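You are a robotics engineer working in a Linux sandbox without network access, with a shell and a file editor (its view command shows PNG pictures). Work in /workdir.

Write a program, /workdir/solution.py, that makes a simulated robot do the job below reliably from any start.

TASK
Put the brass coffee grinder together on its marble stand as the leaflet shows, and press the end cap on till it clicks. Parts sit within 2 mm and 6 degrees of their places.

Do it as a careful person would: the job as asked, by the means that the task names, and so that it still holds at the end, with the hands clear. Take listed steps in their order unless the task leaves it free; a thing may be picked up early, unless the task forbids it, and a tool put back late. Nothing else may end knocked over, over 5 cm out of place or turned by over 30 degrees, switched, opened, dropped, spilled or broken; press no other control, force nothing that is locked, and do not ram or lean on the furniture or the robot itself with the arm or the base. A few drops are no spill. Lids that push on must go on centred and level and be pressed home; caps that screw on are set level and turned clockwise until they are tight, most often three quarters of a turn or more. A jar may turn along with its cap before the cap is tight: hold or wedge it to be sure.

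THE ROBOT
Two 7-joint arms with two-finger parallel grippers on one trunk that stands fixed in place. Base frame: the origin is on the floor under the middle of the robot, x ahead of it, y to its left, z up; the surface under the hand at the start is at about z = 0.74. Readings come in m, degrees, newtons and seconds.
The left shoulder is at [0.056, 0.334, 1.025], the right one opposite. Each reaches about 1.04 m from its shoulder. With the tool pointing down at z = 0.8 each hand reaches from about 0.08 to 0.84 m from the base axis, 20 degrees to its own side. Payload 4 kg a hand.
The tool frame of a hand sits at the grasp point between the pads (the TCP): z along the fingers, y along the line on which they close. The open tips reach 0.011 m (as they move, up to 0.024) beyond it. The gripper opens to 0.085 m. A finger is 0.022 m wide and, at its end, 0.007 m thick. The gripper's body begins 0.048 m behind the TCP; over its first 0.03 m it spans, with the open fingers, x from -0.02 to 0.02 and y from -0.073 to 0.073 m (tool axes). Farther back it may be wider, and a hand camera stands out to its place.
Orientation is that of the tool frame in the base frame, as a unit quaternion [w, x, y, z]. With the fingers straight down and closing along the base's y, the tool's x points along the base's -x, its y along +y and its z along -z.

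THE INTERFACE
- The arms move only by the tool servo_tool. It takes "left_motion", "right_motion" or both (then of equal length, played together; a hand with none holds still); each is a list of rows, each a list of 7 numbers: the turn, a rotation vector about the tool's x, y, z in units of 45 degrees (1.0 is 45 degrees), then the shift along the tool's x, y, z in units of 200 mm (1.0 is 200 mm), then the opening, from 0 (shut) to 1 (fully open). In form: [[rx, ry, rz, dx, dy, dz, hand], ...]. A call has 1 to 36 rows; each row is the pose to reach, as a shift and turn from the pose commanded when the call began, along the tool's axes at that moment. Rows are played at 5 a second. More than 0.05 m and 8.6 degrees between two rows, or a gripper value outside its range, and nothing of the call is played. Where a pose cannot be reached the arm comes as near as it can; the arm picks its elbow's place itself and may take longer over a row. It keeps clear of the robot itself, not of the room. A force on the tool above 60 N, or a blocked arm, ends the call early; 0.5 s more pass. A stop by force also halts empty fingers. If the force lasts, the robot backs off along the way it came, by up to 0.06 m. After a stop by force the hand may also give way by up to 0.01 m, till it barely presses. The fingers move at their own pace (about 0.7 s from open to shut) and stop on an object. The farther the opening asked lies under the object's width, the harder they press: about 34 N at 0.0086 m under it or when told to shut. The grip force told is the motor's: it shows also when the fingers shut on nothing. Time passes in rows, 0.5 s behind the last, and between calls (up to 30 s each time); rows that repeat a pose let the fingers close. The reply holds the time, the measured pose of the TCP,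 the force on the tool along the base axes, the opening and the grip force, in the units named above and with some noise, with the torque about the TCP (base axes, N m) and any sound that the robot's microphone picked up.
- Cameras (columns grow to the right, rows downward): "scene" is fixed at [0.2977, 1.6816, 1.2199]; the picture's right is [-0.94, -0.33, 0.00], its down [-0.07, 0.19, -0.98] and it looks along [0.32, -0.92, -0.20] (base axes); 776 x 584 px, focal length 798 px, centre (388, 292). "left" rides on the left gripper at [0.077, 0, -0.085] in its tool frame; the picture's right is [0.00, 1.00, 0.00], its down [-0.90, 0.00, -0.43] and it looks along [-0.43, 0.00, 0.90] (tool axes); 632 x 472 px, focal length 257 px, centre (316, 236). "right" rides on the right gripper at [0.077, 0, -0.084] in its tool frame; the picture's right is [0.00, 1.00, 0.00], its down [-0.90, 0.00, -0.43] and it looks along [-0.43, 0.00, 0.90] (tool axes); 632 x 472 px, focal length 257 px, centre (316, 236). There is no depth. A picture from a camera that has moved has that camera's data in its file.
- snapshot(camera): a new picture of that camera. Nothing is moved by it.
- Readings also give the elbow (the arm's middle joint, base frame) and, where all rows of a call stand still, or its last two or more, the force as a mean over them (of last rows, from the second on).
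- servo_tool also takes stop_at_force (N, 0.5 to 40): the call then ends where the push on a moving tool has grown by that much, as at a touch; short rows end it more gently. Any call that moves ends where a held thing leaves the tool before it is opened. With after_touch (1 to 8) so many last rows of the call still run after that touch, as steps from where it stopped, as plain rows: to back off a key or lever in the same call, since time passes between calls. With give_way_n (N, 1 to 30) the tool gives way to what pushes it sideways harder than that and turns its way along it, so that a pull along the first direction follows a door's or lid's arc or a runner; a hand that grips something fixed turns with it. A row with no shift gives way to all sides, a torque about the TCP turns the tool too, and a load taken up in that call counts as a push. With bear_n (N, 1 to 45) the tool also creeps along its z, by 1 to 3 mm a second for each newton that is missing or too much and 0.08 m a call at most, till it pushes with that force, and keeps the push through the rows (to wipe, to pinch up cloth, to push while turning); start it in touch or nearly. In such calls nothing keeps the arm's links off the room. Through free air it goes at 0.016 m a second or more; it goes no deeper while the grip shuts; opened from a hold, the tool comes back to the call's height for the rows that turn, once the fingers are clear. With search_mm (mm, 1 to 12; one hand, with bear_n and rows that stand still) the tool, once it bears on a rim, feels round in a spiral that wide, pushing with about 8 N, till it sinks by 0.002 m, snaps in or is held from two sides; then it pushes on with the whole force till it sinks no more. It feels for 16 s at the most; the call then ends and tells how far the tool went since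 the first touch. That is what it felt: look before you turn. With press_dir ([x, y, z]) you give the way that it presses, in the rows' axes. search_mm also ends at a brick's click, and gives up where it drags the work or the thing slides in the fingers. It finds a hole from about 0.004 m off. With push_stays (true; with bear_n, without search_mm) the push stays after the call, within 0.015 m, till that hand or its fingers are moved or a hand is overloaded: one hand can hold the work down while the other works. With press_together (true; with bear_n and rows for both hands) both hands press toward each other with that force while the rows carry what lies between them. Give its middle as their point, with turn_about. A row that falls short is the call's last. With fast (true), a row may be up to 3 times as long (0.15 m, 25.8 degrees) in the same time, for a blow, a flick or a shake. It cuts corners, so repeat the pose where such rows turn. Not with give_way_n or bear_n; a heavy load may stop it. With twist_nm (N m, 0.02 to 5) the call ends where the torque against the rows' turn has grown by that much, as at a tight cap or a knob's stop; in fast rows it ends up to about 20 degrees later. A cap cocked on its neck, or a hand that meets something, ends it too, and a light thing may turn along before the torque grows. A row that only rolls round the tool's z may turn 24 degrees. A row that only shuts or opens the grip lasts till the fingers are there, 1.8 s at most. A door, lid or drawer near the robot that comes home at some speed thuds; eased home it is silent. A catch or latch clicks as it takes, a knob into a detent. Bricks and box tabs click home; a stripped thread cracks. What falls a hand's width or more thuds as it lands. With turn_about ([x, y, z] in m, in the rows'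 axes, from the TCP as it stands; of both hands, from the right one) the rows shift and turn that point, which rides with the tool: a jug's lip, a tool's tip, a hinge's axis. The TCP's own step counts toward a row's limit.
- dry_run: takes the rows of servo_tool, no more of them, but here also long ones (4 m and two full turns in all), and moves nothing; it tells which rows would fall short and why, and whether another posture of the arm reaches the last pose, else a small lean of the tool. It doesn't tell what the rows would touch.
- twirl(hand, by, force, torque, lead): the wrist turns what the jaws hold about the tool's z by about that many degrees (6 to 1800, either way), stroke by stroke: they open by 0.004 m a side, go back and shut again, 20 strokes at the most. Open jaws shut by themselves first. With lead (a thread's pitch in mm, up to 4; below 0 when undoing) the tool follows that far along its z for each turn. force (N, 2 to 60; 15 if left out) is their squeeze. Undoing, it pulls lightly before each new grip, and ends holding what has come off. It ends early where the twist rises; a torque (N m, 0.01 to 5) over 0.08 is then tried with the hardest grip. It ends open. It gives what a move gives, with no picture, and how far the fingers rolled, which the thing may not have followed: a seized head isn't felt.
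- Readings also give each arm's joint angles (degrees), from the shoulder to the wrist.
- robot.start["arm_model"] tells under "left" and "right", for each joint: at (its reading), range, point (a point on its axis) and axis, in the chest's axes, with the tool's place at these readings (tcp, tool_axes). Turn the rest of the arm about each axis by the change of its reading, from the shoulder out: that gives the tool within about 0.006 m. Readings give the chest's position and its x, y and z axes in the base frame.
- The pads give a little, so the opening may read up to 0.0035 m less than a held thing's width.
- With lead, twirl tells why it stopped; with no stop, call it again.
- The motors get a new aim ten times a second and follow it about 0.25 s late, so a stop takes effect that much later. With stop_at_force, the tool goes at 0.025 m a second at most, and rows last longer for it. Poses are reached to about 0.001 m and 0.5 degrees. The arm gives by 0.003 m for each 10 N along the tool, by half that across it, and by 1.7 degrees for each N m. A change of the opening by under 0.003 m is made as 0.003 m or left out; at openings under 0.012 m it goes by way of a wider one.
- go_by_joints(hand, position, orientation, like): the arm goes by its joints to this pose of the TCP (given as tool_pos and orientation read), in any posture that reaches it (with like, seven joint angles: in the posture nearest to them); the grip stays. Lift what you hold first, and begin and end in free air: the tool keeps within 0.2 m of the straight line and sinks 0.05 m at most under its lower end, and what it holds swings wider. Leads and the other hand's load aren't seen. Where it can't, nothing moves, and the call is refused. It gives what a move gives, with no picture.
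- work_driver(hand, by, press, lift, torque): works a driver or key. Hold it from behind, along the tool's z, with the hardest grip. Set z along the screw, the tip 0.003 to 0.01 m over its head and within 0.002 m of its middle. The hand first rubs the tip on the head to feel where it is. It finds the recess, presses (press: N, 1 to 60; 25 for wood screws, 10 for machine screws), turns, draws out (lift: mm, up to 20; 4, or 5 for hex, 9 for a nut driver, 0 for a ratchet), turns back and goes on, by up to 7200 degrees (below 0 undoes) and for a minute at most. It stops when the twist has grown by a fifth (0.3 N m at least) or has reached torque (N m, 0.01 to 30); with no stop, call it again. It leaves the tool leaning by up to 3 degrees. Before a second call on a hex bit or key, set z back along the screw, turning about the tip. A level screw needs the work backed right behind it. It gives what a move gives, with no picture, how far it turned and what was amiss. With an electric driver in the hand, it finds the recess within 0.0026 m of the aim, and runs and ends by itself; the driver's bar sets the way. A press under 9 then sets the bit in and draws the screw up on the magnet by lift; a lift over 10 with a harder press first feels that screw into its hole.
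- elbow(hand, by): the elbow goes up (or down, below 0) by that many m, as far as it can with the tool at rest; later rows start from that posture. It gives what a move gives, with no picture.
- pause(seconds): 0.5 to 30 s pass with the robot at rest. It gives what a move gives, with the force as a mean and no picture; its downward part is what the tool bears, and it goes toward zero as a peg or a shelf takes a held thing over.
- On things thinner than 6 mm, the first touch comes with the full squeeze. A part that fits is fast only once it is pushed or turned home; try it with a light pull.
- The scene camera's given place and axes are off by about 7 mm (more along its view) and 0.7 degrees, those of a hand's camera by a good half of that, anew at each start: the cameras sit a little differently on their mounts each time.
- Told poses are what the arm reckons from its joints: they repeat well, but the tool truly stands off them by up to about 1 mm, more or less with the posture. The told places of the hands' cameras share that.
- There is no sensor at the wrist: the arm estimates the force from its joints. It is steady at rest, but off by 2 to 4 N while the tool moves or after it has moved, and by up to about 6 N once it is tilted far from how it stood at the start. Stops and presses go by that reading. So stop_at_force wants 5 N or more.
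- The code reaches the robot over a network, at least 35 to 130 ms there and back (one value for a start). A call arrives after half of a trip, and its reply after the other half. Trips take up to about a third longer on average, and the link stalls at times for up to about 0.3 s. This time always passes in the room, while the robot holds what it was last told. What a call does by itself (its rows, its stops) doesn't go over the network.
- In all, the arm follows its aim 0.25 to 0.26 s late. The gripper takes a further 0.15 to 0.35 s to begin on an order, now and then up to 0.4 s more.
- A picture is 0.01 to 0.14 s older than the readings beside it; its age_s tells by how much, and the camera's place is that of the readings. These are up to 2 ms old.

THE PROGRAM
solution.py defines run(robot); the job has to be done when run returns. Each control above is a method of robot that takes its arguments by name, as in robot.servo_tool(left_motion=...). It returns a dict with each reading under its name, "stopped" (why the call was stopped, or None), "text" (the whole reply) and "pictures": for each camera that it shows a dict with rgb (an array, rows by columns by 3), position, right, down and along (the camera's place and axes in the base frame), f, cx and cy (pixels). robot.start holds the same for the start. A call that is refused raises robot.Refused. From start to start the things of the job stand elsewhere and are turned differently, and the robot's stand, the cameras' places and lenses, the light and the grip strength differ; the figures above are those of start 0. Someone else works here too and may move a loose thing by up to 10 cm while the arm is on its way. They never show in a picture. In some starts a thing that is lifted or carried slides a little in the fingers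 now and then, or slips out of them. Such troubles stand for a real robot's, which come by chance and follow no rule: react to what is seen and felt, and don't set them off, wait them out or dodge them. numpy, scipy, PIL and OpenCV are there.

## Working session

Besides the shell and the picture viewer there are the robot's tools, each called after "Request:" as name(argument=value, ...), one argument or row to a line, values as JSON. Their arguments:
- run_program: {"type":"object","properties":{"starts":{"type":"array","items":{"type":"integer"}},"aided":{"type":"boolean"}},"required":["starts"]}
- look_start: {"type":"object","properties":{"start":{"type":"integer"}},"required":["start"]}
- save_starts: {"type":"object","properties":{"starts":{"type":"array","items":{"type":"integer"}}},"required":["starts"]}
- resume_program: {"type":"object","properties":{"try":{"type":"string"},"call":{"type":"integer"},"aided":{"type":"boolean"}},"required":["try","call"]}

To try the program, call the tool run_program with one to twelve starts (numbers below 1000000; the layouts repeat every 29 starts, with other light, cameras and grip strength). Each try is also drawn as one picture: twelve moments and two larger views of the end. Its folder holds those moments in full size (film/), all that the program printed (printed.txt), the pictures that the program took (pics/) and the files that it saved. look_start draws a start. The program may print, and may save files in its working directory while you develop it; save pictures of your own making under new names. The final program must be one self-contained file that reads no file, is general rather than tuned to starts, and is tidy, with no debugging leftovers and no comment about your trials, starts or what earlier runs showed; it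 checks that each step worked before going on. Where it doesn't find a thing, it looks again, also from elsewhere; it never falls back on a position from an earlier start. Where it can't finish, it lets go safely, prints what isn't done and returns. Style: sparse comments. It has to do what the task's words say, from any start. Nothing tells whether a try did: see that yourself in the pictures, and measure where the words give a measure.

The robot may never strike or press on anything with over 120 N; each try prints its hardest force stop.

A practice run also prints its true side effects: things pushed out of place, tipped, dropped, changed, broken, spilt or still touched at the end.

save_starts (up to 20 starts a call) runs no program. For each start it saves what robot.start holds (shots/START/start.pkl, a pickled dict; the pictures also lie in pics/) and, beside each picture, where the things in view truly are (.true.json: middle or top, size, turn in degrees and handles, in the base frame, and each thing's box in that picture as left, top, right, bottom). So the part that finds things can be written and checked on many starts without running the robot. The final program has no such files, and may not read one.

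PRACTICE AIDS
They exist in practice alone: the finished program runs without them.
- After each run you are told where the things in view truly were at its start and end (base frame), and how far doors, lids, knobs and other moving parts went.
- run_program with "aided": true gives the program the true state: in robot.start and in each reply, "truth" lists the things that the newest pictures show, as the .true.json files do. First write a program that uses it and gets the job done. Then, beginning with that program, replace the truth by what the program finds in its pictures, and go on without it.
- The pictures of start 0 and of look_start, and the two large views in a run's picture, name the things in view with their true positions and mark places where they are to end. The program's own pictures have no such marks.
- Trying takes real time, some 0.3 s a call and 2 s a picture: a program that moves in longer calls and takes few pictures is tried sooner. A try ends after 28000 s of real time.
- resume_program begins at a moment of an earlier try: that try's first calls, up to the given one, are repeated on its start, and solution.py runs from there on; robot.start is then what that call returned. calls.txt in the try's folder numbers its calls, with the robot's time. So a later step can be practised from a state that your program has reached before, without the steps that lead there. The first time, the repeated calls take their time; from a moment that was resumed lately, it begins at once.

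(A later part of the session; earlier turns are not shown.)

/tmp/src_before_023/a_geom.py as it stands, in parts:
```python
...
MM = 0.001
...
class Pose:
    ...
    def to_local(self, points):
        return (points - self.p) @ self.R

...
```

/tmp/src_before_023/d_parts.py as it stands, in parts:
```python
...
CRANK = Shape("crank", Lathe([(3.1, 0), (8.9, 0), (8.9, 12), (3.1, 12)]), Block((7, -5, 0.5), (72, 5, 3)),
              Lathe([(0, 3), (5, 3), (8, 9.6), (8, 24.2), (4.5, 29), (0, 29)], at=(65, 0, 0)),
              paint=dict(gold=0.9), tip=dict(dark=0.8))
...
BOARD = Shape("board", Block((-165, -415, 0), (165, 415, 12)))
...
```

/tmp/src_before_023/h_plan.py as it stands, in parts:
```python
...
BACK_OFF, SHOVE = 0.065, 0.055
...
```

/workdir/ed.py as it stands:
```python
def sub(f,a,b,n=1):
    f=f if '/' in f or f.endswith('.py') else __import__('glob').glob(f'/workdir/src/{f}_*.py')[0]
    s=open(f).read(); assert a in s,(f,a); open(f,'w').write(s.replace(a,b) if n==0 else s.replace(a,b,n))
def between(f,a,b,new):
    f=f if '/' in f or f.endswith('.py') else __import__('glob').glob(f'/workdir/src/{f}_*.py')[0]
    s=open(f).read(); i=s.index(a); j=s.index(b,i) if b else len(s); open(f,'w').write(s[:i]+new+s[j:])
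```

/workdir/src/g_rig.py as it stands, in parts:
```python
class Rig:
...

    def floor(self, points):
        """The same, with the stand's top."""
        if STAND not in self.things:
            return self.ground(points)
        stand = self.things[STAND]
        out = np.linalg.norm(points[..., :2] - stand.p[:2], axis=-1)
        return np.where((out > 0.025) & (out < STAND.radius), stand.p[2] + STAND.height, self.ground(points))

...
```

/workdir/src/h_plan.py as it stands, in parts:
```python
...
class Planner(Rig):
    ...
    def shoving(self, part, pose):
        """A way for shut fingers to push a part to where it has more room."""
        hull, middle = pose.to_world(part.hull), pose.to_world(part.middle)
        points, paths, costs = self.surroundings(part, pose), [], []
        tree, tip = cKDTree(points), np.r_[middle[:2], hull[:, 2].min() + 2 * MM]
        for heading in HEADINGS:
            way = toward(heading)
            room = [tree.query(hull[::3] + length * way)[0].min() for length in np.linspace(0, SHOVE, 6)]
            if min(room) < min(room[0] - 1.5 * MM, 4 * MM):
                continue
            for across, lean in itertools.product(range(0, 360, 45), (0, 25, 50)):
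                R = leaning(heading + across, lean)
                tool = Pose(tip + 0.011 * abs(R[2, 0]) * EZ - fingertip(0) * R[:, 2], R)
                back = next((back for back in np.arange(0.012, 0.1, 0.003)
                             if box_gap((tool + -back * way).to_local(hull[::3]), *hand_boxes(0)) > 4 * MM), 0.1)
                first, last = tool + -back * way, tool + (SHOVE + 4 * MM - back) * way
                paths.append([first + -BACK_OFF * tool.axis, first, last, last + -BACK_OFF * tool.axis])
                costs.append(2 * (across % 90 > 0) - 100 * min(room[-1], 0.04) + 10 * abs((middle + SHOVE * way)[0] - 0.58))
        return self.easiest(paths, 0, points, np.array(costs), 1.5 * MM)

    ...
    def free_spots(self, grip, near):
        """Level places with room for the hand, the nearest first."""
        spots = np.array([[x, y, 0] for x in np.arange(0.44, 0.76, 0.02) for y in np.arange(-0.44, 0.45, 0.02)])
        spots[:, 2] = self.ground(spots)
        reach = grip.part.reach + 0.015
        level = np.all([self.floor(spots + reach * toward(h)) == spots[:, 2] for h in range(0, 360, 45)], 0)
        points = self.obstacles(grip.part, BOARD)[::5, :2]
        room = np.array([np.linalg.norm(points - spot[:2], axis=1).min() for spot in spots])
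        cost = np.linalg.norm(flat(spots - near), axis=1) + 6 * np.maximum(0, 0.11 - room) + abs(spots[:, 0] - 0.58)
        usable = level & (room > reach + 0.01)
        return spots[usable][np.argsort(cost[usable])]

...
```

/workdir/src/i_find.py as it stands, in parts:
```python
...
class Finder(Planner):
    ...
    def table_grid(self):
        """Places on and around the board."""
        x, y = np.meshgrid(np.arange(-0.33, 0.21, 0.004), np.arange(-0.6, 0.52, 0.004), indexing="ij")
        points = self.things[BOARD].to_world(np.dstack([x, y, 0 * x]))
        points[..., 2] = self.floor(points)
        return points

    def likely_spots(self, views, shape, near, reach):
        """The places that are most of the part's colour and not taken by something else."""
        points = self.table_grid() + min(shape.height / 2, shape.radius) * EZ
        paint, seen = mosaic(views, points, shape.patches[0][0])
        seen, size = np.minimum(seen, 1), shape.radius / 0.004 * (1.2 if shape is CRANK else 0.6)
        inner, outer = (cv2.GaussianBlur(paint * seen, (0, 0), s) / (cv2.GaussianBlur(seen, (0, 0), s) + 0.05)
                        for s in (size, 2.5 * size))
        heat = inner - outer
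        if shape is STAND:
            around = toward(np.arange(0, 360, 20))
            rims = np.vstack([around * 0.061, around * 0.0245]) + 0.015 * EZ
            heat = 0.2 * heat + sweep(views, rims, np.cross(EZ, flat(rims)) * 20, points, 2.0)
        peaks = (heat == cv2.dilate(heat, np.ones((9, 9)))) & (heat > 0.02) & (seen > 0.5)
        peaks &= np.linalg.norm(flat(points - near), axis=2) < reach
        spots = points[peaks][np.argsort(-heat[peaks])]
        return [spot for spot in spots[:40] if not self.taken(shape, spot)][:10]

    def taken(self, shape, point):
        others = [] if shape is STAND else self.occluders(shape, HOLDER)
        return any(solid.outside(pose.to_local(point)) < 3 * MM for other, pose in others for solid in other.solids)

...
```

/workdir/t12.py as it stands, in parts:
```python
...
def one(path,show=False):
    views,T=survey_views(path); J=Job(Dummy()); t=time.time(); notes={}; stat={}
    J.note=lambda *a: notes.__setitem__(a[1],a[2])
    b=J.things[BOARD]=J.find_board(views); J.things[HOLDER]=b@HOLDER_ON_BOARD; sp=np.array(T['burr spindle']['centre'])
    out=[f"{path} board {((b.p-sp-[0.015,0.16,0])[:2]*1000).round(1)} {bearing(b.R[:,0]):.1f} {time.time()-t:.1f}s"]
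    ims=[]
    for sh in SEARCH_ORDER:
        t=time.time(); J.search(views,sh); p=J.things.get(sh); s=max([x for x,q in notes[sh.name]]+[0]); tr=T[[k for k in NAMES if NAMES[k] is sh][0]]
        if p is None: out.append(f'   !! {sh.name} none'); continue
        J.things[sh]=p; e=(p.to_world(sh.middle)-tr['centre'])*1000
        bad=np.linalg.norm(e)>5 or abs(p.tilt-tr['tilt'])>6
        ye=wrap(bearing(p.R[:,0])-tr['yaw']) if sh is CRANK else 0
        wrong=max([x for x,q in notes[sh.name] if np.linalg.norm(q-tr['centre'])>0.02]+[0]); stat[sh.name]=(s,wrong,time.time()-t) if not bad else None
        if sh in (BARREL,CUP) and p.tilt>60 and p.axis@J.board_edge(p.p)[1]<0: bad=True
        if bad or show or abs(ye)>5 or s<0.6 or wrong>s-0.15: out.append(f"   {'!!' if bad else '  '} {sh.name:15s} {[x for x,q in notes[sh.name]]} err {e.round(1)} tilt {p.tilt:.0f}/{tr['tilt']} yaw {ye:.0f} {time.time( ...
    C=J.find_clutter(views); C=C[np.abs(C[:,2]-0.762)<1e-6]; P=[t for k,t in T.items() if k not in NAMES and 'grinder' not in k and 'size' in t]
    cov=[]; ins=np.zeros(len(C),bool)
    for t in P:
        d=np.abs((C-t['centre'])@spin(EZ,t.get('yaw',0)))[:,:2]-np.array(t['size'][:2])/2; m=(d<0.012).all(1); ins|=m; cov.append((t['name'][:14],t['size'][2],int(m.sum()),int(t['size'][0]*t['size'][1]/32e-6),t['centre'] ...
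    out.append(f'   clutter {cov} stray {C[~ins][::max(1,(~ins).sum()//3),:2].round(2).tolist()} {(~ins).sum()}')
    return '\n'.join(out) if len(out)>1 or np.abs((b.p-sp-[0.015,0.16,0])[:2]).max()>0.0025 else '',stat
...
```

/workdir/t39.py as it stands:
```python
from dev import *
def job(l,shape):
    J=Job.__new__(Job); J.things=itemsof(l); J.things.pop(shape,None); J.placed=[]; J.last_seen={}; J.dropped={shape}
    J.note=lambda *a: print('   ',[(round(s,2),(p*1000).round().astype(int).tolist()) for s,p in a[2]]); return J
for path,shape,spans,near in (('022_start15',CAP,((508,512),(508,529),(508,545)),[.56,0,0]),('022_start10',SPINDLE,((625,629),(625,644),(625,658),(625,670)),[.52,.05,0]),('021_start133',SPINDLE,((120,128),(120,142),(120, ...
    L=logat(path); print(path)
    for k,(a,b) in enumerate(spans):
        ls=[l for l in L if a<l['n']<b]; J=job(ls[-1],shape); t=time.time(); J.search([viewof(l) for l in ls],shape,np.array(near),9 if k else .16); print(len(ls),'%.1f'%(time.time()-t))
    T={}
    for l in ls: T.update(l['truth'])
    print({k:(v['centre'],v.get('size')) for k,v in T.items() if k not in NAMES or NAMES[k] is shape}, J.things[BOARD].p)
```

View /workdir/pics/m40.png

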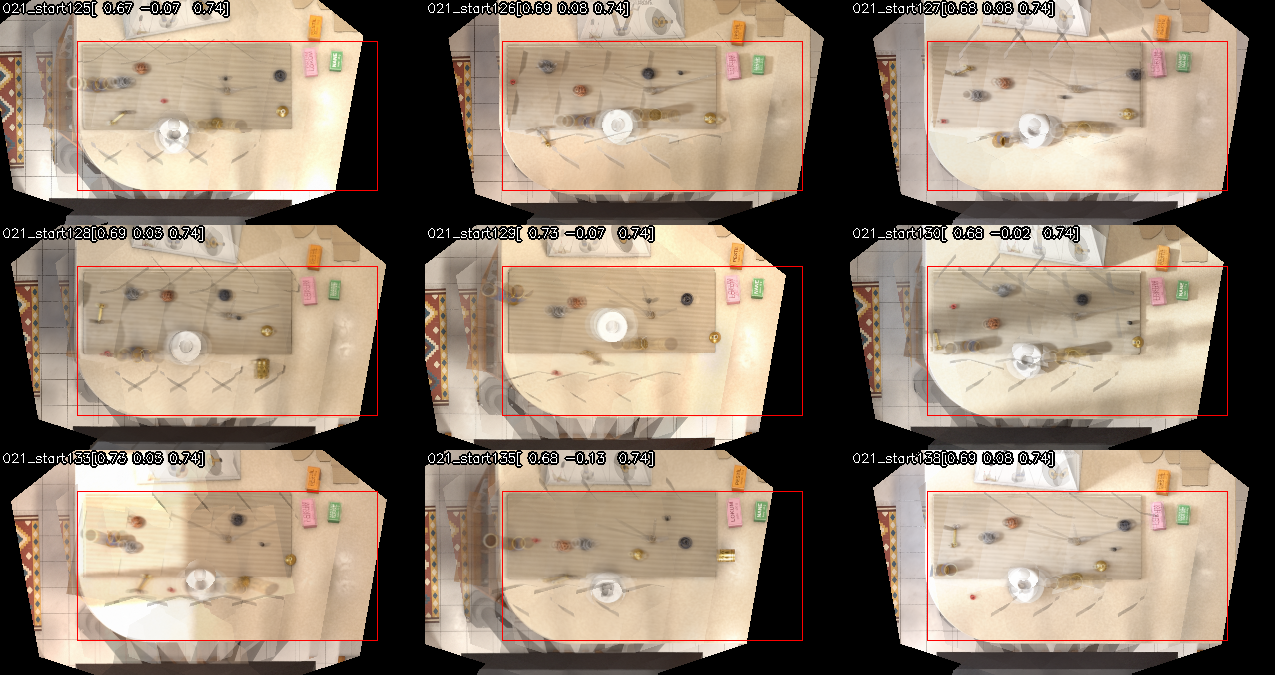

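```bash
cd /workdir && export OMP_NUM_THREADS=1 && cat > e2.py <<'E'
from ed import *
sub('g','''    def floor(self, points):''','''    def table_room(self, points):
        """How far the points are from the table's front edge, its left edge and the round corner between them."""
        local = self.things[BOARD].to_local(points)[..., :2]
        return 0.28 - np.linalg.norm(np.maximum((local - [-0.135, 0.165]) * [-1, 1], 0), axis=-1)

    def floor(self, points):''')
sub('g','''        """The same, with the stand's top."""''','''        """The height of the ground, or of the stand's top."""''')
sub('i',"np.arange(-0.33, 0.21, 0.004), np.arange(-0.6, 0.52, 0.004)","np.arange(-0.42, 0.19, 0.004), np.arange(-0.7, 0.45, 0.004)")
sub('i',"        seen, size = np.minimum(seen, 1), shape.radius / 0.004 * (1.2 if shape is CRANK else 0.6)\n",
"        seen = np.minimum(seen, 1) * (self.table_room(points) > 0)\n        size = shape.radius / 0.004 * (1.2 if shape is CRANK else 0.6)\n")
sub('i',"for spot in spots[:40] if not self.taken(shape, spot)][:10]","for spot in spots[:60] if not self.taken(shape, spot)][:16]")
sub('h',"usable = level & (room > reach + 0.01)","usable = level & (room > reach + 0.01) & (self.table_room(spots) > reach + 0.04)")
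sub('h',"            if min(room) < min(room[0] - 1.5 * MM, 4 * MM):\n","            if min(room) < min(room[0] - 1.5 * MM, 4 * MM) or self.table_room(middle + SHOVE * way) < 0.06:\n")
E
python e2.py; python t39.py | cut -c1-330 | grep -v "^{"; sed -i "s/J.things\[BOARD\]=J.find_board/J.things[BOARD]=J.find_board/" t12.py; timeout 550 python t12.py '021_*' '020_*' | cut -c1-250 | grep -v clutter
```

```text
022_start15
    [(0.67, [578, 8, 761]), (0.34, [572, -144, 760]), (0.27, [570, -113, 791]), (0.19, [477, -130, 748]), (0.25, [530, 21, 760]), (0.11, [611, -80, 761]), (0.22, [491, -94, 789]), (0.14, [576, 71, 761]), (0.1, [665, 111, 761]), (0.07, [581, 119, 760]), (0.08, [666, 89, 760]), (0.13, [531, 107, 760]), (0.07, [661, 50, 760])]
2 2.3
    [(0.35, [742, -544, 748]), (0.66, [578, 8, 761]), (0.26, [672, -161, 760]), (0.19, [279, 284, 749]), (0.34, [856, -507, 749]), (0.3, [795, -493, 748]), (0.3, [783, -589, 748]), (0.27, [713, -472, 748]), (0.32, [832, -401, 748]), (0.17, [771, -493, 749]), (0.26, [443, -518, 748]), (0.3, [799, -548, 749]), (0.26, [481, -132, 7
9 4.2
    [(0.4, [742, -546, 748]), (0.4, [738, -572, 748]), (0.66, [578, 8, 761]), (0.33, [857, -507, 749]), (0.28, [673, -160, 760]), (0.27, [779, -588, 748]), (0.32, [833, -402, 748]), (0.28, [795, -493, 748]), (0.25, [714, -485, 749]), (0.15, [642, -395, 748]), (0.19, [770, -496, 748]), (0.17, [520, -118, 749]), (0.19, [671, -397,
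16 6.5
022_start10
    [(0.2, [569, 25, 791]), (0.29, [560, 1, 791]), (0.29, [561, 3, 791]), (0.25, [533, -24, 750]), (0.14, [515, 229, 749]), (0.3, [572, -4, 762]), (0.13, [515, 118, 749]), (0.32, [586, 11, 761]), (0.17, [465, 36, 749]), (0.17, [525, 136, 763]), (0.13, [298, 8, 750]), (0.28, [572, -4, 760]), (0.14, [470, -15, 748]), (0.22, [613, 
2 4.4
    [(0.34, [807, -463, 751]), (0.7, [334, 210, 748]), (0.32, [805, -495, 749]), (0.45, [869, 120, 749]), (0.23, [571, 5, 791]), (0.39, [870, 116, 748]), (0.47, [869, 137, 748]), (0.38, [873, 55, 749]), (0.38, [878, -15, 749]), (0.2, [538, -5, 791]), (0.15, [508, 480, 751]), (0.19, [602, 67, 791]), (0.71, [335, 211, 749]), (0.71
9 8.4
    [(0.33, [804, -495, 748]), (0.69, [334, 211, 748]), (0.33, [804, -495, 748]), (0.45, [869, 120, 749]), (0.39, [870, 110, 748]), (0.22, [559, 3, 792]), (0.39, [879, -45, 748]), (0.47, [869, 137, 748]), (0.43, [878, -16, 748]), (0.2, [526, -9, 790]), (0.66, [335, 211, 749]), (0.48, [868, 133, 749]), (0.1, [473, 485, 748]), (0.
16 10.9
    [(0.32, [807, -463, 751]), (0.69, [334, 211, 748]), (0.28, [805, -490, 749]), (0.4, [869, 113, 750]), (0.49, [869, 137, 748]), (0.39, [870, 110, 748]), (0.23, [565, 6, 791]), (0.2, [527, -10, 790]), (0.5, [878, -44, 750]), (0.19, [592, 62, 791]), (0.66, [335, 211, 749]), (0.45, [869, 132, 750]), (0.04, [535, -546, 749]), (0.
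22 12.7
021_start133
    [(0.84, [609, -125, 762])]
2 0.8
    [(0.75, [610, -123, 760]), (0.29, [777, -498, 748]), (0.27, [858, -505, 749]), (0.23, [459, 340, 749]), (0.41, [904, 86, 751]), (0.23, [800, 461, 749]), (0.17, [476, 67, 749]), (0.22, [804, 461, 750]), (0.23, [779, 461, 749]), (0.26, [474, 94, 748]), (0.4, [894, 327, 761]), (0.27, [653, 461, 749]), (0.21, [478, 150, 749]), (
9 8.1
    [(0.75, [610, -123, 760]), (0.31, [853, -582, 749]), (0.33, [844, -578, 751]), (0.39, [895, 82, 761]), (0.23, [786, 461, 749]), (0.26, [652, 460, 753]), (0.22, [804, 461, 751]), (0.21, [800, 461, 749]), (0.26, [652, 462, 746]), (0.24, [458, 346, 748]), (0.38, [896, 344, 759]), (0.26, [649, 462, 747]), (0.19, [467, 68, 752]),
16 11.4
021_start125 board [ 126.2 -210. ] 0.3 1.4s
   !! marble stand    [0.91, 0.09, 0.18] err [-42.9   1.8  -2.3] tilt 9/0 yaw 0 2.8s
   !! cup             [0.66, 1.35] err [143.7 307.6 -12. ] tilt 0/0 yaw 0 0.4s
   !! barrel          [0.72, 1.0] err [   1.4 -170.6  -86. ] tilt 0/0 yaw 0 0.4s
   !! black bearing   [0.82, 0.33, 0.21] err [ 185.6 -422.1  -56. ] tilt 0/0 yaw 0 1.3s
   !! copper bearing  [0.95] err [ 213.6  132.  -142. ] tilt 0/0 yaw 0 0.5s
   !! burr ring       [0.79, 0.48, 0.12, 0.26, 0.18, 0.18, 0.21, 0.07, 0.16, 0.06, 0.21, 0.22, 0.12, 0.13] err [159.7 206.  -68. ] tilt 0/0 yaw 0 3.9s
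   !! lid             [0.99] err [  47.9 -431.3 -153.5] tilt 0/0 yaw 0 0.3s
   !! crank           [0.41, 0.93, 0.93] err [  20.7  254.4 -181.5] tilt 0/5 yaw 38 5.5s
   !! spindle         [1.29] err [ 127.3 -210.2  -58. ] tilt 0/1 yaw 0 0.2s
   !! red collar      [1.05] err [  86.7   43.6 -175. ] tilt 0/0 yaw 0 0.2s
   !! end cap         [0.92, 0.46, 0.23] err [ 175.1 -204.1 -197. ] tilt 0/1 yaw 0 0.6s
021_start126 board [ 134.4 -138. ] -0.0 1.4s
   !! cup             [0.6, 1.2] err [ 17.2 146.5 -12. ] tilt 0/0 yaw 0 0.5s
   !! barrel          [0.63, 1.0] err [  39.1 -152.5  -86. ] tilt 0/0 yaw 0 0.4s
   !! black bearing   [0.85, 0.38, 0.19] err [ 201.7 -122.8  -56. ] tilt 0/0 yaw 0 1.5s
   !! copper bearing  [0.93, 0.21] err [ 134.6  148.  -142. ] tilt 0/0 yaw 0 1.4s
   !! burr ring       [0.51, 0.84, 0.27] err [228.4 273.7 -68. ] tilt 0/0 yaw 0 1.0s
   !! lid             [0.47, 0.99] err [  24.6 -368.7 -153.5] tilt 0/0 yaw 0 0.6s
   !! crank           [0.45, 0.88, 0.21] err [ -47.6  328.1 -187.2] tilt 10/5 yaw 122 5.1s
   !! spindle         [1.25] err [ 134.  -138.4  -58. ] tilt 0/0 yaw 0 0.2s
   !! red collar      [1.16] err [ 171.8  413.8 -175. ] tilt 0/0 yaw 0 0.2s
   !! end cap         [0.9, 0.37] err [ 204.6 -251.2 -197. ] tilt 0/0 yaw 0 0.8s
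021_start127 board [ 129.4 -170.1] 0.0 1.4s
   !! marble stand    [0.93, 0.16, 0.81] err [-27.7  -0.7  -0.9] tilt 11/0 yaw 0 3.1s
   !! cup             [0.53, 1.25] err [-55.3 134.6 -24. ] tilt 0/0 yaw 0 0.5s
   !! barrel          [0.57, 0.99] err [ -14.5 -193.3  -86. ] tilt 0/0 yaw 0 0.8s
   !! black bearing   [0.86, 0.35, 0.3] err [ 184.4 -403.9  -56. ] tilt 0/0 yaw 0 1.6s
   !! copper bearing  [0.93, 0.24, 0.17] err [ 152.1  118.1 -142. ] tilt 0/0 yaw 0 1.4s
   !! burr ring       [0.49, 0.76, 0.11, 0.15, 0.17, 0.23, 0.09, 0.11, 0.3, 0.34, 0.05, 0.1, 0.13, 0.07] err [105. 227. -68.] tilt 0/0 yaw 0 5.4s
   !! lid             [0.46, 0.99] err [  32.4 -373.1 -153.5] tilt 0/0 yaw 0 0.6s
   !! crank           [0.39, 0.89, 0.42] err [ 198.2  314.9 -181.5] tilt 0/5 yaw -159 6.8s
   !! spindle         [1.22] err [ 130.5 -171.2  -59. ] tilt 0/0 yaw 0 0.2s
   !! red collar      [1.0] err [   5.   357.4 -175. ] tilt 0/0 yaw 0 0.2s
   !! end cap         [0.97] err [  97.5 -120.3 -197. ] tilt 0/0 yaw 0 0.2s
021_start128 board [ 121.9 -165. ] 0.1 1.5s
   !! cup             [0.68, 0.59, 1.15] err [-23.4 189.7 -12. ] tilt 0/0 yaw 0 1.0s
   !! barrel          [1.03] err [ -76.1 -306.7 -105.9] tilt 89/0 yaw 0 0.3s
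   !! black bearing   [0.88, 0.39, 0.23] err [ 203.5 -151.   -56. ] tilt 0/0 yaw 0 1.5s
   !! copper bearing  [0.96] err [ 198.6   78.4 -142. ] tilt 0/0 yaw 0 0.5s
   !! burr ring       [0.83, 0.47, 0.14] err [205.  214.2 -68. ] tilt 0/0 yaw 0 1.0s
   !! lid             [0.45, 0.97] err [  64.  -320.  -153.5] tilt 0/0 yaw 0 0.6s
   !! crank           [0.4, 0.88, 0.18] err [ 127.5  376.9 -181.5] tilt 0/5 yaw -99 6.5s
   !! spindle         [1.3] err [ 122.  -165.4  -58. ] tilt 0/0 yaw 0 0.2s
   !! red collar      [0.96] err [ -26.4  314.9 -175. ] tilt 0/0 yaw 0 0.4s
   !! end cap         [0.85, 0.36] err [ 114.3 -207.7 -197. ] tilt 0/0 yaw 0 0.5s
021_start129 board [  44.6 -159.1] -0.0 1.3s
   !! cup             [1.36] err [104.2 392.8 -12. ] tilt 0/0 yaw 0 0.3s
   !! barrel          [0.68, 0.48, 0.93] err [ -71.1 -122.9  -86. ] tilt 0/0 yaw 0 0.8s
   !! black bearing   [0.94, 0.44, 0.3] err [ 104.  -301.6  -56. ] tilt 0/0 yaw 0 1.0s
   !! copper bearing  [0.98] err [  90.2  143.4 -142. ] tilt 0/0 yaw 0 0.5s
   !! burr ring       [0.84, 0.49, 0.24] err [ 54.2 217.3 -68. ] tilt 0/0 yaw 0 0.8s
   !! lid             [0.49, 1.07] err [ -45.7 -412.4 -153.5] tilt 0/0 yaw 0 0.6s
   !! crank           [0.49, 1.03] err [-122.4  105.5 -186.9] tilt 17/5 yaw -32 5.4s
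   !! spindle         [1.32] err [  44.7 -160.1  -58. ] tilt 0/0 yaw 0 0.1s
   !! red collar      [1.09] err [-182.7  224.9 -187. ] tilt 0/0 yaw 0 0.2s
   !! end cap         [0.94, 0.46, 0.32] err [  99.3 -150.3 -197. ] tilt 0/0 yaw 0 0.6s
021_start130 board [ 132.4 -199.3] -0.1 1.4s
   !! marble stand    [0.8] err [-40.2  -1.3  -2.4] tilt 9/0 yaw 0 2.7s
   !! cup             [0.57, 0.46, 1.29] err [ 12.7 235.5 -12. ] tilt 0/0 yaw 0 1.0s
   !! barrel          [0.59, 0.44, 1.0] err [ -11.4 -173.7  -86. ] tilt 0/0 yaw 0 1.0s
   !! black bearing   [0.85, 0.3, 0.25] err [ 198.2 -224.9  -56. ] tilt 0/0 yaw 0 1.6s
   !! copper bearing  [0.96] err [ 101.6  133.6 -142. ] tilt 0/0 yaw 0 0.6s
   !! burr ring       [0.75, 0.45, 0.4, 0.22, 0.06, 0.2, 0.25, 0.16, 0.1, 0.21, 0.17, 0.04, 0.06, 0.13] err [231.2  90.4 -68. ] tilt 0/0 yaw 0 3.6s
   !! lid             [1.05] err [  32.2 -446.9 -153.5] tilt 0/0 yaw 0 0.5s
   !! crank           [0.36, 0.92, 0.92] err [  38.   390.9 -181.5] tilt 0/5 yaw 100 4.5s
   !! spindle         [1.2] err [ 133.4 -199.   -58. ] tilt 0/1 yaw 0 0.1s
   !! red collar      [1.1] err [ 169.3  290.4 -175. ] tilt 0/0 yaw 0 0.1s
   !! end cap         [0.84, 0.33, 0.52] err [ 108.  -415.9 -197. ] tilt 0/1 yaw 0 0.4s
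021_start133 board [110.2  -6.5] -0.2 1.3s
   !! marble stand    [0.86, 0.18, 0.17] err [-46.3   3.3  -1.6] tilt 10/0 yaw 0 2.5s
   !! cup             [0.43, 1.14] err [126.4 361.1 -12. ] tilt 0/0 yaw 0 0.6s
   !! black bearing   [0.86, 0.22, 0.25] err [ 206.6 -144.8  -56. ] tilt 0/0 yaw 0 1.2s
      burr ring       [0.46, 0.63, 0.53, 0.49, 0.53, 0.18, 0.46, 0.11, 0.15, 0.09, 0.1, 0.23, 0.15, 0.12, 0.13] err [ 0.1 -1.6 -0. ] tilt 0/0 yaw 0 4.5s
   !! spindle         [1.29] err [110.7  -8.2  66. ] tilt 0/95 yaw 0 0.2s
021_start135 board [ 216.  -181.3] -0.0 1.0s
   !! marble stand    [0.93, 0.19, 0.15] err [31.9 -2.2  7.1] tilt 7/0 yaw 0 2.1s
   !! cup             [0.64, 1.17] err [196.8 372.3  -0. ] tilt 0/0 yaw 0 0.4s
   !! barrel          [0.75, 0.96] err [ 149.7 -477.4  -94.4] tilt 90/0 yaw 0 0.2s
   !! black bearing   [0.8, 0.35, 0.35] err [ 199.7 -318.1  -44. ] tilt 0/0 yaw 0 1.0s
   !! copper bearing  [0.81, 0.25] err [ 192.1  173.6 -130. ] tilt 0/0 yaw 0 0.6s
   !! burr ring       [0.79, 0.43, 0.11, 0.19, 0.22, 0.13, 0.42, 0.09, 0.03, 0.13, 0.2, 0.29, 0.21, 0.25] err [196.4  83.5 -56. ] tilt 0/0 yaw 0 3.8s
   !! lid             [0.48, 0.96] err [ 155.6 -127.1 -141.5] tilt 0/0 yaw 0 0.5s
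   !! crank           [0.49, 0.8, 0.23] err [  67.5  219.8 -169.5] tilt 0/5 yaw 17 5.9s
   !! spindle         [1.3] err [ 215.9 -181.4  -46. ] tilt 0/1 yaw 0 0.2s
   !! red collar      [1.08] err [ 212.9  281.7 -163. ] tilt 0/0 yaw 0 0.2s
   !! end cap         [0.95] err [ 292.6 -242.9 -185. ] tilt 0/1 yaw 0 0.3s
021_start138 board [ 129.1 -215.1] 0.1 1.5s
   !! marble stand    [0.94, 0.16] err [-41.   -2.   -2.3] tilt 9/0 yaw 0 3.0s
   !! cup             [0.58, 1.18] err [ 18.  314.3 -12. ] tilt 0/0 yaw 0 0.6s
   !! barrel          [0.64, 1.0] err [ -16.6 -212.7  -86. ] tilt 0/0 yaw 0 0.8s
   !! black bearing   [0.91, 0.38, 0.2] err [ 190.4 -406.8  -56. ] tilt 0/0 yaw 0 1.7s
   !! copper bearing  [0.97] err [ 197.7   46.5 -142. ] tilt 0/0 yaw 0 0.6s
   !! burr ring       [0.5, 0.78, 0.33, 0.27, 0.17, 0.19, 0.2, 0.15, 0.23, 0.12, 0.11, 0.17, 0.12, 0.14, 0.16] err [140.4 138.  -68. ] tilt 0/0 yaw 0 5.6s
   !! lid             [0.45, 1.03] err [  30.3 -309.8 -153.5] tilt 0/0 yaw 0 0.7s
   !! crank           [0.45, 0.92, 0.15] err [ 143.9  308.6 -181.5] tilt 0/5 yaw 85 6.4s
   !! spindle         [1.31] err [ 129.2 -216.   -58. ] tilt 0/0 yaw 0 0.2s
   !! red collar      [1.13] err [ -94.  205. -187.] tilt 0/0 yaw 0 0.2s
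   !! end cap         [0.98] err [  97.5 -364.7 -197. ] tilt 0/0 yaw 0 0.2s
021_start139 board [110.2 -66.2] 0.0 1.5s
   !! cup             [0.56, 1.22] err [-30.5 428.1 -12. ] tilt 0/0 yaw 0 0.7s
   !! barrel          [0.6, 0.94, 0.48] err [  20.2 -115.8  -86. ] tilt 0/0 yaw 0 0.8s
   !! black bearing   [0.8, 0.37, 0.3] err [181.  -51.9 -56. ] tilt 0/0 yaw 0 1.5s
   !! copper bearing  [0.86, 0.2] err [ 129.7  186.1 -142. ] tilt 0/0 yaw 0 1.0s
   !! burr ring       [0.82, 0.49, 0.37] err [208.7 278.7 -68. ] tilt 0/0 yaw 0 1.2s
   !! lid             [0.47, 1.05] err [  10.  -288.9 -153.5] tilt 0/0 yaw 0 0.8s
   !! crank           [0.38, 1.1] err [ -68.4  268.7 -192.5] tilt 0/5 yaw -170 4.0s
   !! spindle         [1.23] err [110.8 -66.3 -58. ] tilt 0/0 yaw 0 0.2s
   !! red collar      [0.98] err [  32.  176. -175.] tilt 0/0 yaw 0 0.2s
   !! end cap         [0.92, 0.38, 0.42] err [ 126.6 -255.7 -197. ] tilt 0/0 yaw 0 0.5s
021_start140 board [ 218.4 -193. ] -0.1 1.4s
   !! marble stand    [0.81, 0.19, 0.19] err [41.  -8.1  6.7] tilt 6/0 yaw 0 2.8s
   !! cup             [1.25] err [191.7 320.1  -0. ] tilt 0/0 yaw 0 0.3s
   !! barrel          [0.97] err [   6.7 -329.1  -94.3] tilt 90/0 yaw 0 0.3s
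   !! black bearing   [0.75, 0.36, 0.21, 0.24, 0.19, 0.23, 0.2, 0.19, 0.22, 0.24, 0.14, 0.15, 0.14, 0.19, 0.3] err [ 273.8 -294.6  -44. ] tilt 0/0 yaw 0 7.6s
   !! copper bearing  [0.96] err [ 301.7  209.2 -130. ] tilt 0/0 yaw 0 0.6s
   !! burr ring       [0.47, 0.75, 0.39, 0.22, 0.47, 0.18, 0.35, 0.18, 0.21, 0.39, 0.1, 0.1] err [247.4  45.3 -56. ] tilt 0/0 yaw 0 4.8s
   !! lid             [1.06] err [ 168.1 -260.8 -141.5] tilt 0/0 yaw 0 0.5s
   !! crank           [0.47, 0.89, 0.89] err [ 307.4  331.3 -169.5] tilt 0/5 yaw 80 4.8s
   !! spindle         [1.37] err [ 218.9 -193.4  -46. ] tilt 0/0 yaw 0 0.2s
   !! red collar      [0.99] err [  76.3  286.2 -163. ] tilt 0/0 yaw 0 0.3s
   !! end cap         [0.94, 0.34, 0.3] err [ 231.8 -422.5 -185. ] tilt 0/0 yaw 0 0.6s
021_start141 board [  37.3 -112.5] -0.1 1.4s
   !! cup             [1.36] err [ 91.  371.7 -12. ] tilt 0/0 yaw 0 0.3s
   !! barrel          [0.47, 0.99] err [-169.4 -259.4 -106.2] tilt 90/0 yaw 0 0.5s
   !! black bearing   [0.91, 0.41, 0.27] err [  76.  -263.4  -56. ] tilt 0/0 yaw 0 1.4s
   !! copper bearing  [0.98] err [  99.9  287.7 -142. ] tilt 0/0 yaw 0 0.5s
   !! burr ring       [0.81, 0.43, 0.2] err [100.7 173.2 -68. ] tilt 0/0 yaw 0 0.8s
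   !! lid             [1.08] err [-109.7 -340.1 -153.5] tilt 0/0 yaw 0 0.7s
   !! crank           [0.46, 0.82] err [-129.5  193.2 -193.5] tilt 0/5 yaw 3 6.6s
   !! spindle         [1.29] err [  38.4 -113.   -58. ] tilt 0/0 yaw 0 0.2s
   !! red collar      [0.99] err [ -91.   110.5 -175. ] tilt 0/0 yaw 0 0.2s
   !! end cap         [1.05] err [ 101.4 -181.  -197. ] tilt 0/0 yaw 0 0.3s
020_start0 board [217.6 -29.3] -0.1 1.4s
   !! marble stand    [0.95] err [36.3 -3.8  8.2] tilt 8/0 yaw 0 2.9s
   !! cup             [0.57, 1.26] err [276. 471.  -0.] tilt 0/0 yaw 0 0.5s
   !! barrel          [0.59, 0.97] err [  69.8 -143.4  -74. ] tilt 0/0 yaw 0 0.8s
   !! black bearing   [0.77, 0.33, 0.19, 0.28, 0.28, 0.19, 0.23, 0.09, 0.22, 0.17, 0.15, 0.17, 0.22, 0.16, 0.24, 0.12] err [ 206.2 -291.6  -46.7] tilt 37/0 yaw 0 8.4s
   !! copper bearing  [0.9, 0.21] err [ 241.7  268.9 -130. ] tilt 0/0 yaw 0 0.9s
   !! burr ring       [0.78, 0.46, 0.32, 0.21, 0.24, 0.17, 0.22, 0.24, 0.09, 0.1, 0.08, 0.17, 0.28, 0.17, 0.17] err [316.2 390.4 -56. ] tilt 0/0 yaw 0 5.2s
   !! lid             [0.47, 0.91, 0.26] err [  33.9  132.9 -153.5] tilt 0/0 yaw 0 1.3s
   !! crank           [0.44, 0.84, 0.1] err [ 189.9  564.1 -169.5] tilt 0/5 yaw -66 6.2s
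   !! spindle         [1.25] err [217.7 -29.8 -46. ] tilt 0/0 yaw 0 0.2s
   !! red collar      [1.0] err [  99.3  356.2 -163. ] tilt 0/0 yaw 0 0.2s
   !! end cap         [0.83, 0.33, 0.37] err [ 218.8  -71.2 -185. ] tilt 0/0 yaw 0 0.5s
020_start1 board [128.6   4.2] -0.2 1.6s
   !! cup             [0.51, 1.17] err [ 23.1 272.5 -12. ] tilt 0/0 yaw 0 0.7s
   !! barrel          [0.52, 1.04] err [-54.1 127.2 -98. ] tilt 0/0 yaw 0 0.5s
   !! black bearing   [0.92, 0.42, 0.3] err [ 198.  -188.8  -56. ] tilt 0/0 yaw 0 1.2s
   !! copper bearing  [0.91, 0.2, 0.15] err [ 208.5  252.8 -142. ] tilt 0/0 yaw 0 1.1s
   !! burr ring       [0.53, 0.81, 0.2] err [201.8 387.1 -68. ] tilt 0/0 yaw 0 0.7s
   !! lid             [1.07] err [ -17.9 -123.8 -153.5] tilt 0/0 yaw 0 0.7s
   !! crank           [0.47, 0.83] err [  65.1  580.5 -181.5] tilt 0/5 yaw -60 6.3s
   !! spindle         [1.41] err [129.    4.1 -58. ] tilt 0/0 yaw 0 0.2s
   !! red collar      [1.17] err [ -87.3  413.9 -187. ] tilt 0/0 yaw 0 0.2s
   !! end cap         [1.02] err [ 185.6  -28.9 -197. ] tilt 0/0 yaw 0 0.2s
020_start15 board [128.  -83.3] 0.0 1.4s
   !! marble stand    [1.0] err [-13.6   0.4   0. ] tilt 0/0 yaw 0 2.8s
   !! cup             [0.58, 1.19] err [  0.5 212.2 -12. ] tilt 0/0 yaw 0 0.7s
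   !! barrel          [0.64, 0.99] err [ -54.8 -239.9  -98. ] tilt 0/0 yaw 0 0.5s
   !! black bearing   [0.84, 0.36, 0.25] err [ 198.4 -251.3  -56. ] tilt 0/0 yaw 0 1.4s
   !! copper bearing  [1.0] err [ 197.1  343.2 -142. ] tilt 0/0 yaw 0 0.6s
   !! burr ring       [0.8, 0.43, 0.23, 0.24, 0.12, 0.17, 0.06, 0.28, 0.21, 0.25, 0.18, 0.22, 0.28, 0.1, 0.32, 0.07] err [177.1 273.4 -68. ] tilt 0/0 yaw 0 5.4s
   !! lid             [1.03] err [  77.5 -184.2 -153.5] tilt 0/0 yaw 0 0.4s
   !! crank           [0.41, 0.91, 0.31] err [ 213.5  461.8 -181.5] tilt 0/5 yaw 176 6.2s
   !! spindle         [1.24] err [128.8 -84.4 -58. ] tilt 0/0 yaw 0 0.2s
   !! red collar      [0.4, 1.01] err [  23.3  441.4 -175. ] tilt 0/0 yaw 0 0.3s
   !! end cap         [0.9, 0.49, 0.33] err [ 181.4 -159.7 -197. ] tilt 0/0 yaw 0 0.6s
020_start18 board [  96.8 -128.2] -0.1 1.4s
   !! cup             [0.66, 1.22] err [ 91.3 365.1 -12. ] tilt 0/0 yaw 0 0.5s
   !! barrel          [0.76, 0.52, 1.02] err [ -77.2 -126.3  -98. ] tilt 0/0 yaw 0 1.0s
   !! black bearing   [0.82, 0.38, 0.2] err [  75.1 -328.8  -56. ] tilt 0/0 yaw 0 1.3s
   !! copper bearing  [0.84, 0.22] err [  77.6  140.1 -142. ] tilt 0/0 yaw 0 1.0s
   !! burr ring       [0.8, 0.48, 0.15] err [167.7 228.8 -68. ] tilt 0/0 yaw 0 0.7s
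   !! lid             [1.04] err [ -89.5 -285.5 -165.5] tilt 0/0 yaw 0 0.5s
   !! crank           [0.58, 0.98] err [186.6 405.8  17.5] tilt 0/87 yaw -170 3.0s
   !! spindle         [1.28] err [  97.6 -128.3  -58. ] tilt 0/0 yaw 0 0.2s
   !! red collar      [1.08] err [  -7.   245.7 -175. ] tilt 0/0 yaw 0 0.2s
   !! end cap         [1.01] err [   8.2 -110.5    1. ] tilt 0/87 yaw 0 0.2s
020_start20 board [  97.1 -177.1] -0.2 1.4s
   !! cup             [0.67, 0.63, 1.28] err [-40.6 310.2 -12. ] tilt 0/0 yaw 0 1.2s
   !! barrel          [0.7, 0.92, 0.34] err [ -46.7 -186.3  -86. ] tilt 0/0 yaw 0 1.0s
   !! black bearing   [0.84, 0.36, 0.26] err [ 182.9 -162.5  -56. ] tilt 0/0 yaw 0 2.3s
   !! copper bearing  [0.97] err [ 172.2  160.7 -142. ] tilt 0/0 yaw 0 0.6s
   !! burr ring       [0.48, 0.72, 0.1, 0.17, 0.13, 0.08, 0.17, 0.24, 0.29, 0.19, 0.09, 0.17, 0.18] err [ 66.2 220.  -68. ] tilt 0/0 yaw 0 4.6s
   !! lid             [0.53, 0.92, 0.4] err [ -33.9 -320.4 -153.5] tilt 0/0 yaw 0 1.0s
   !! crank           [0.41, 0.88, 0.36] err [ -76.   253.5 -193.5] tilt 0/5 yaw 150 6.5s
   !! spindle         [1.18] err [  98.1 -177.   -58. ] tilt 0/0 yaw 0 0.1s
   !! red collar      [1.14] err [ -18.5  243.1 -175. ] tilt 0/0 yaw 0 0.2s
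   !! end cap         [0.85, 0.15, 0.21] err [ 141.  -357.3 -197. ] tilt 0/0 yaw 0 0.4s
020_start23 board [138.  -87.2] -0.0 1.5s
   !! cup             [1.23] err [ 88.  549.4  12. ] tilt 0/180 yaw 0 0.5s
   !! spindle         [1.33] err [ 137.6  -88.  -322. ] tilt 0/14 yaw 0 0.1s
020_start5 board [ 112.7 -181. ] -0.0 1.2s
   !! cup             [0.66, 1.17] err [-75.7 118.6 -24. ] tilt 0/0 yaw 0 0.6s
   !! barrel          [1.03] err [  46.9 -124.7  -86. ] tilt 0/0 yaw 0 0.3s
   !! black bearing   [0.92, 0.43, 0.27] err [ 119.6 -394.8  -56. ] tilt 0/0 yaw 0 1.1s
   !! copper bearing  [1.0] err [ 189.7  199.1 -142. ] tilt 0/0 yaw 0 0.4s
   !! burr ring       [0.48, 0.76, 0.46, 0.22, 0.16, 0.14, 0.15, 0.4, 0.11, 0.1, 0.1, 0.1, 0.43, 0.14] err [114.4 148.4 -68. ] tilt 0/0 yaw 0 3.8s
   !! lid             [1.05] err [  25.  -260.9 -153.5] tilt 0/0 yaw 0 0.3s
   !! crank           [0.41, 0.93, 0.14] err [ 172.3  334.8 -180.5] tilt 0/6 yaw 117 4.5s
   !! spindle         [1.41] err [ 113.1 -181.4  -58. ] tilt 0/0 yaw 0 0.1s
   !! red collar      [0.41, 0.99] err [ 137.   382.7 -175. ] tilt 0/0 yaw 0 0.2s
   !! end cap         [0.99] err [ 167.4 -297.1 -198. ] tilt 0/0 yaw 0 0.2s
020_start7 board [ 134.  -161.7] -0.1 1.2s
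   !! cup             [0.72, 0.43, 1.06] err [ 86.6 261.4 -12. ] tilt 0/0 yaw 0 0.9s
   !! barrel          [1.06] err [ -59.7 -172.3 -106.2] tilt 90/0 yaw 0 0.2s
   !! black bearing   [0.88, 0.31, 0.24] err [ 204.1 -256.4  -56. ] tilt 0/0 yaw 0 1.3s
   !! copper bearing  [0.93, 0.23] err [ 161.   175.5 -142. ] tilt 0/0 yaw 0 1.2s
   !! burr ring       [0.72, 0.47, 0.3, 0.38, 0.13, 0.35, 0.29, 0.28, 0.27, 0.28, 0.16, 0.13, 0.19, 0.14, 0.2] err [230.6 250.8 -68. ] tilt 0/0 yaw 0 5.2s
   !! lid             [0.96] err [ -41.7 -354.9 -165.5] tilt 0/0 yaw 0 0.5s
   !! crank           [0.48, 0.3, 0.45, 0.75, 0.18] err [ -45.8  356.1 -198. ] tilt 87/6 yaw -6 8.8s
   !! spindle         [1.18] err [ 134.6 -162.3  -58. ] tilt 0/1 yaw 0 0.1s
   !! red collar      [0.97] err [ -23.6  140.4 -181.3] tilt 51/0 yaw 0 0.3s
   !! end cap         [0.86, 0.4, 0.3] err [ 176.2 -378.4 -197. ] tilt 0/1 yaw 0 0.4s
marble stand    n 11 true min 0.88 med 1.01 wrong max 0.17 t 2.6Traceback (most recent call last):
  File "/workdir/t12.py", line 44, in <module>
    a=np.array([s[sh.name] for s in S if s.get(sh.name)]); print(f'{sh.name:15s} n {len(a)} true min {a[:,0].min():.2f} med {np.median(a[:,0]):.2f} wrong max {a[:,1].max():.2f} t {a[:,2].mean():.1f}')
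                                                                                                      ~^^^^^
IndexError: too many indices for array: array is 1-dimensional, but 2 were indexed
```

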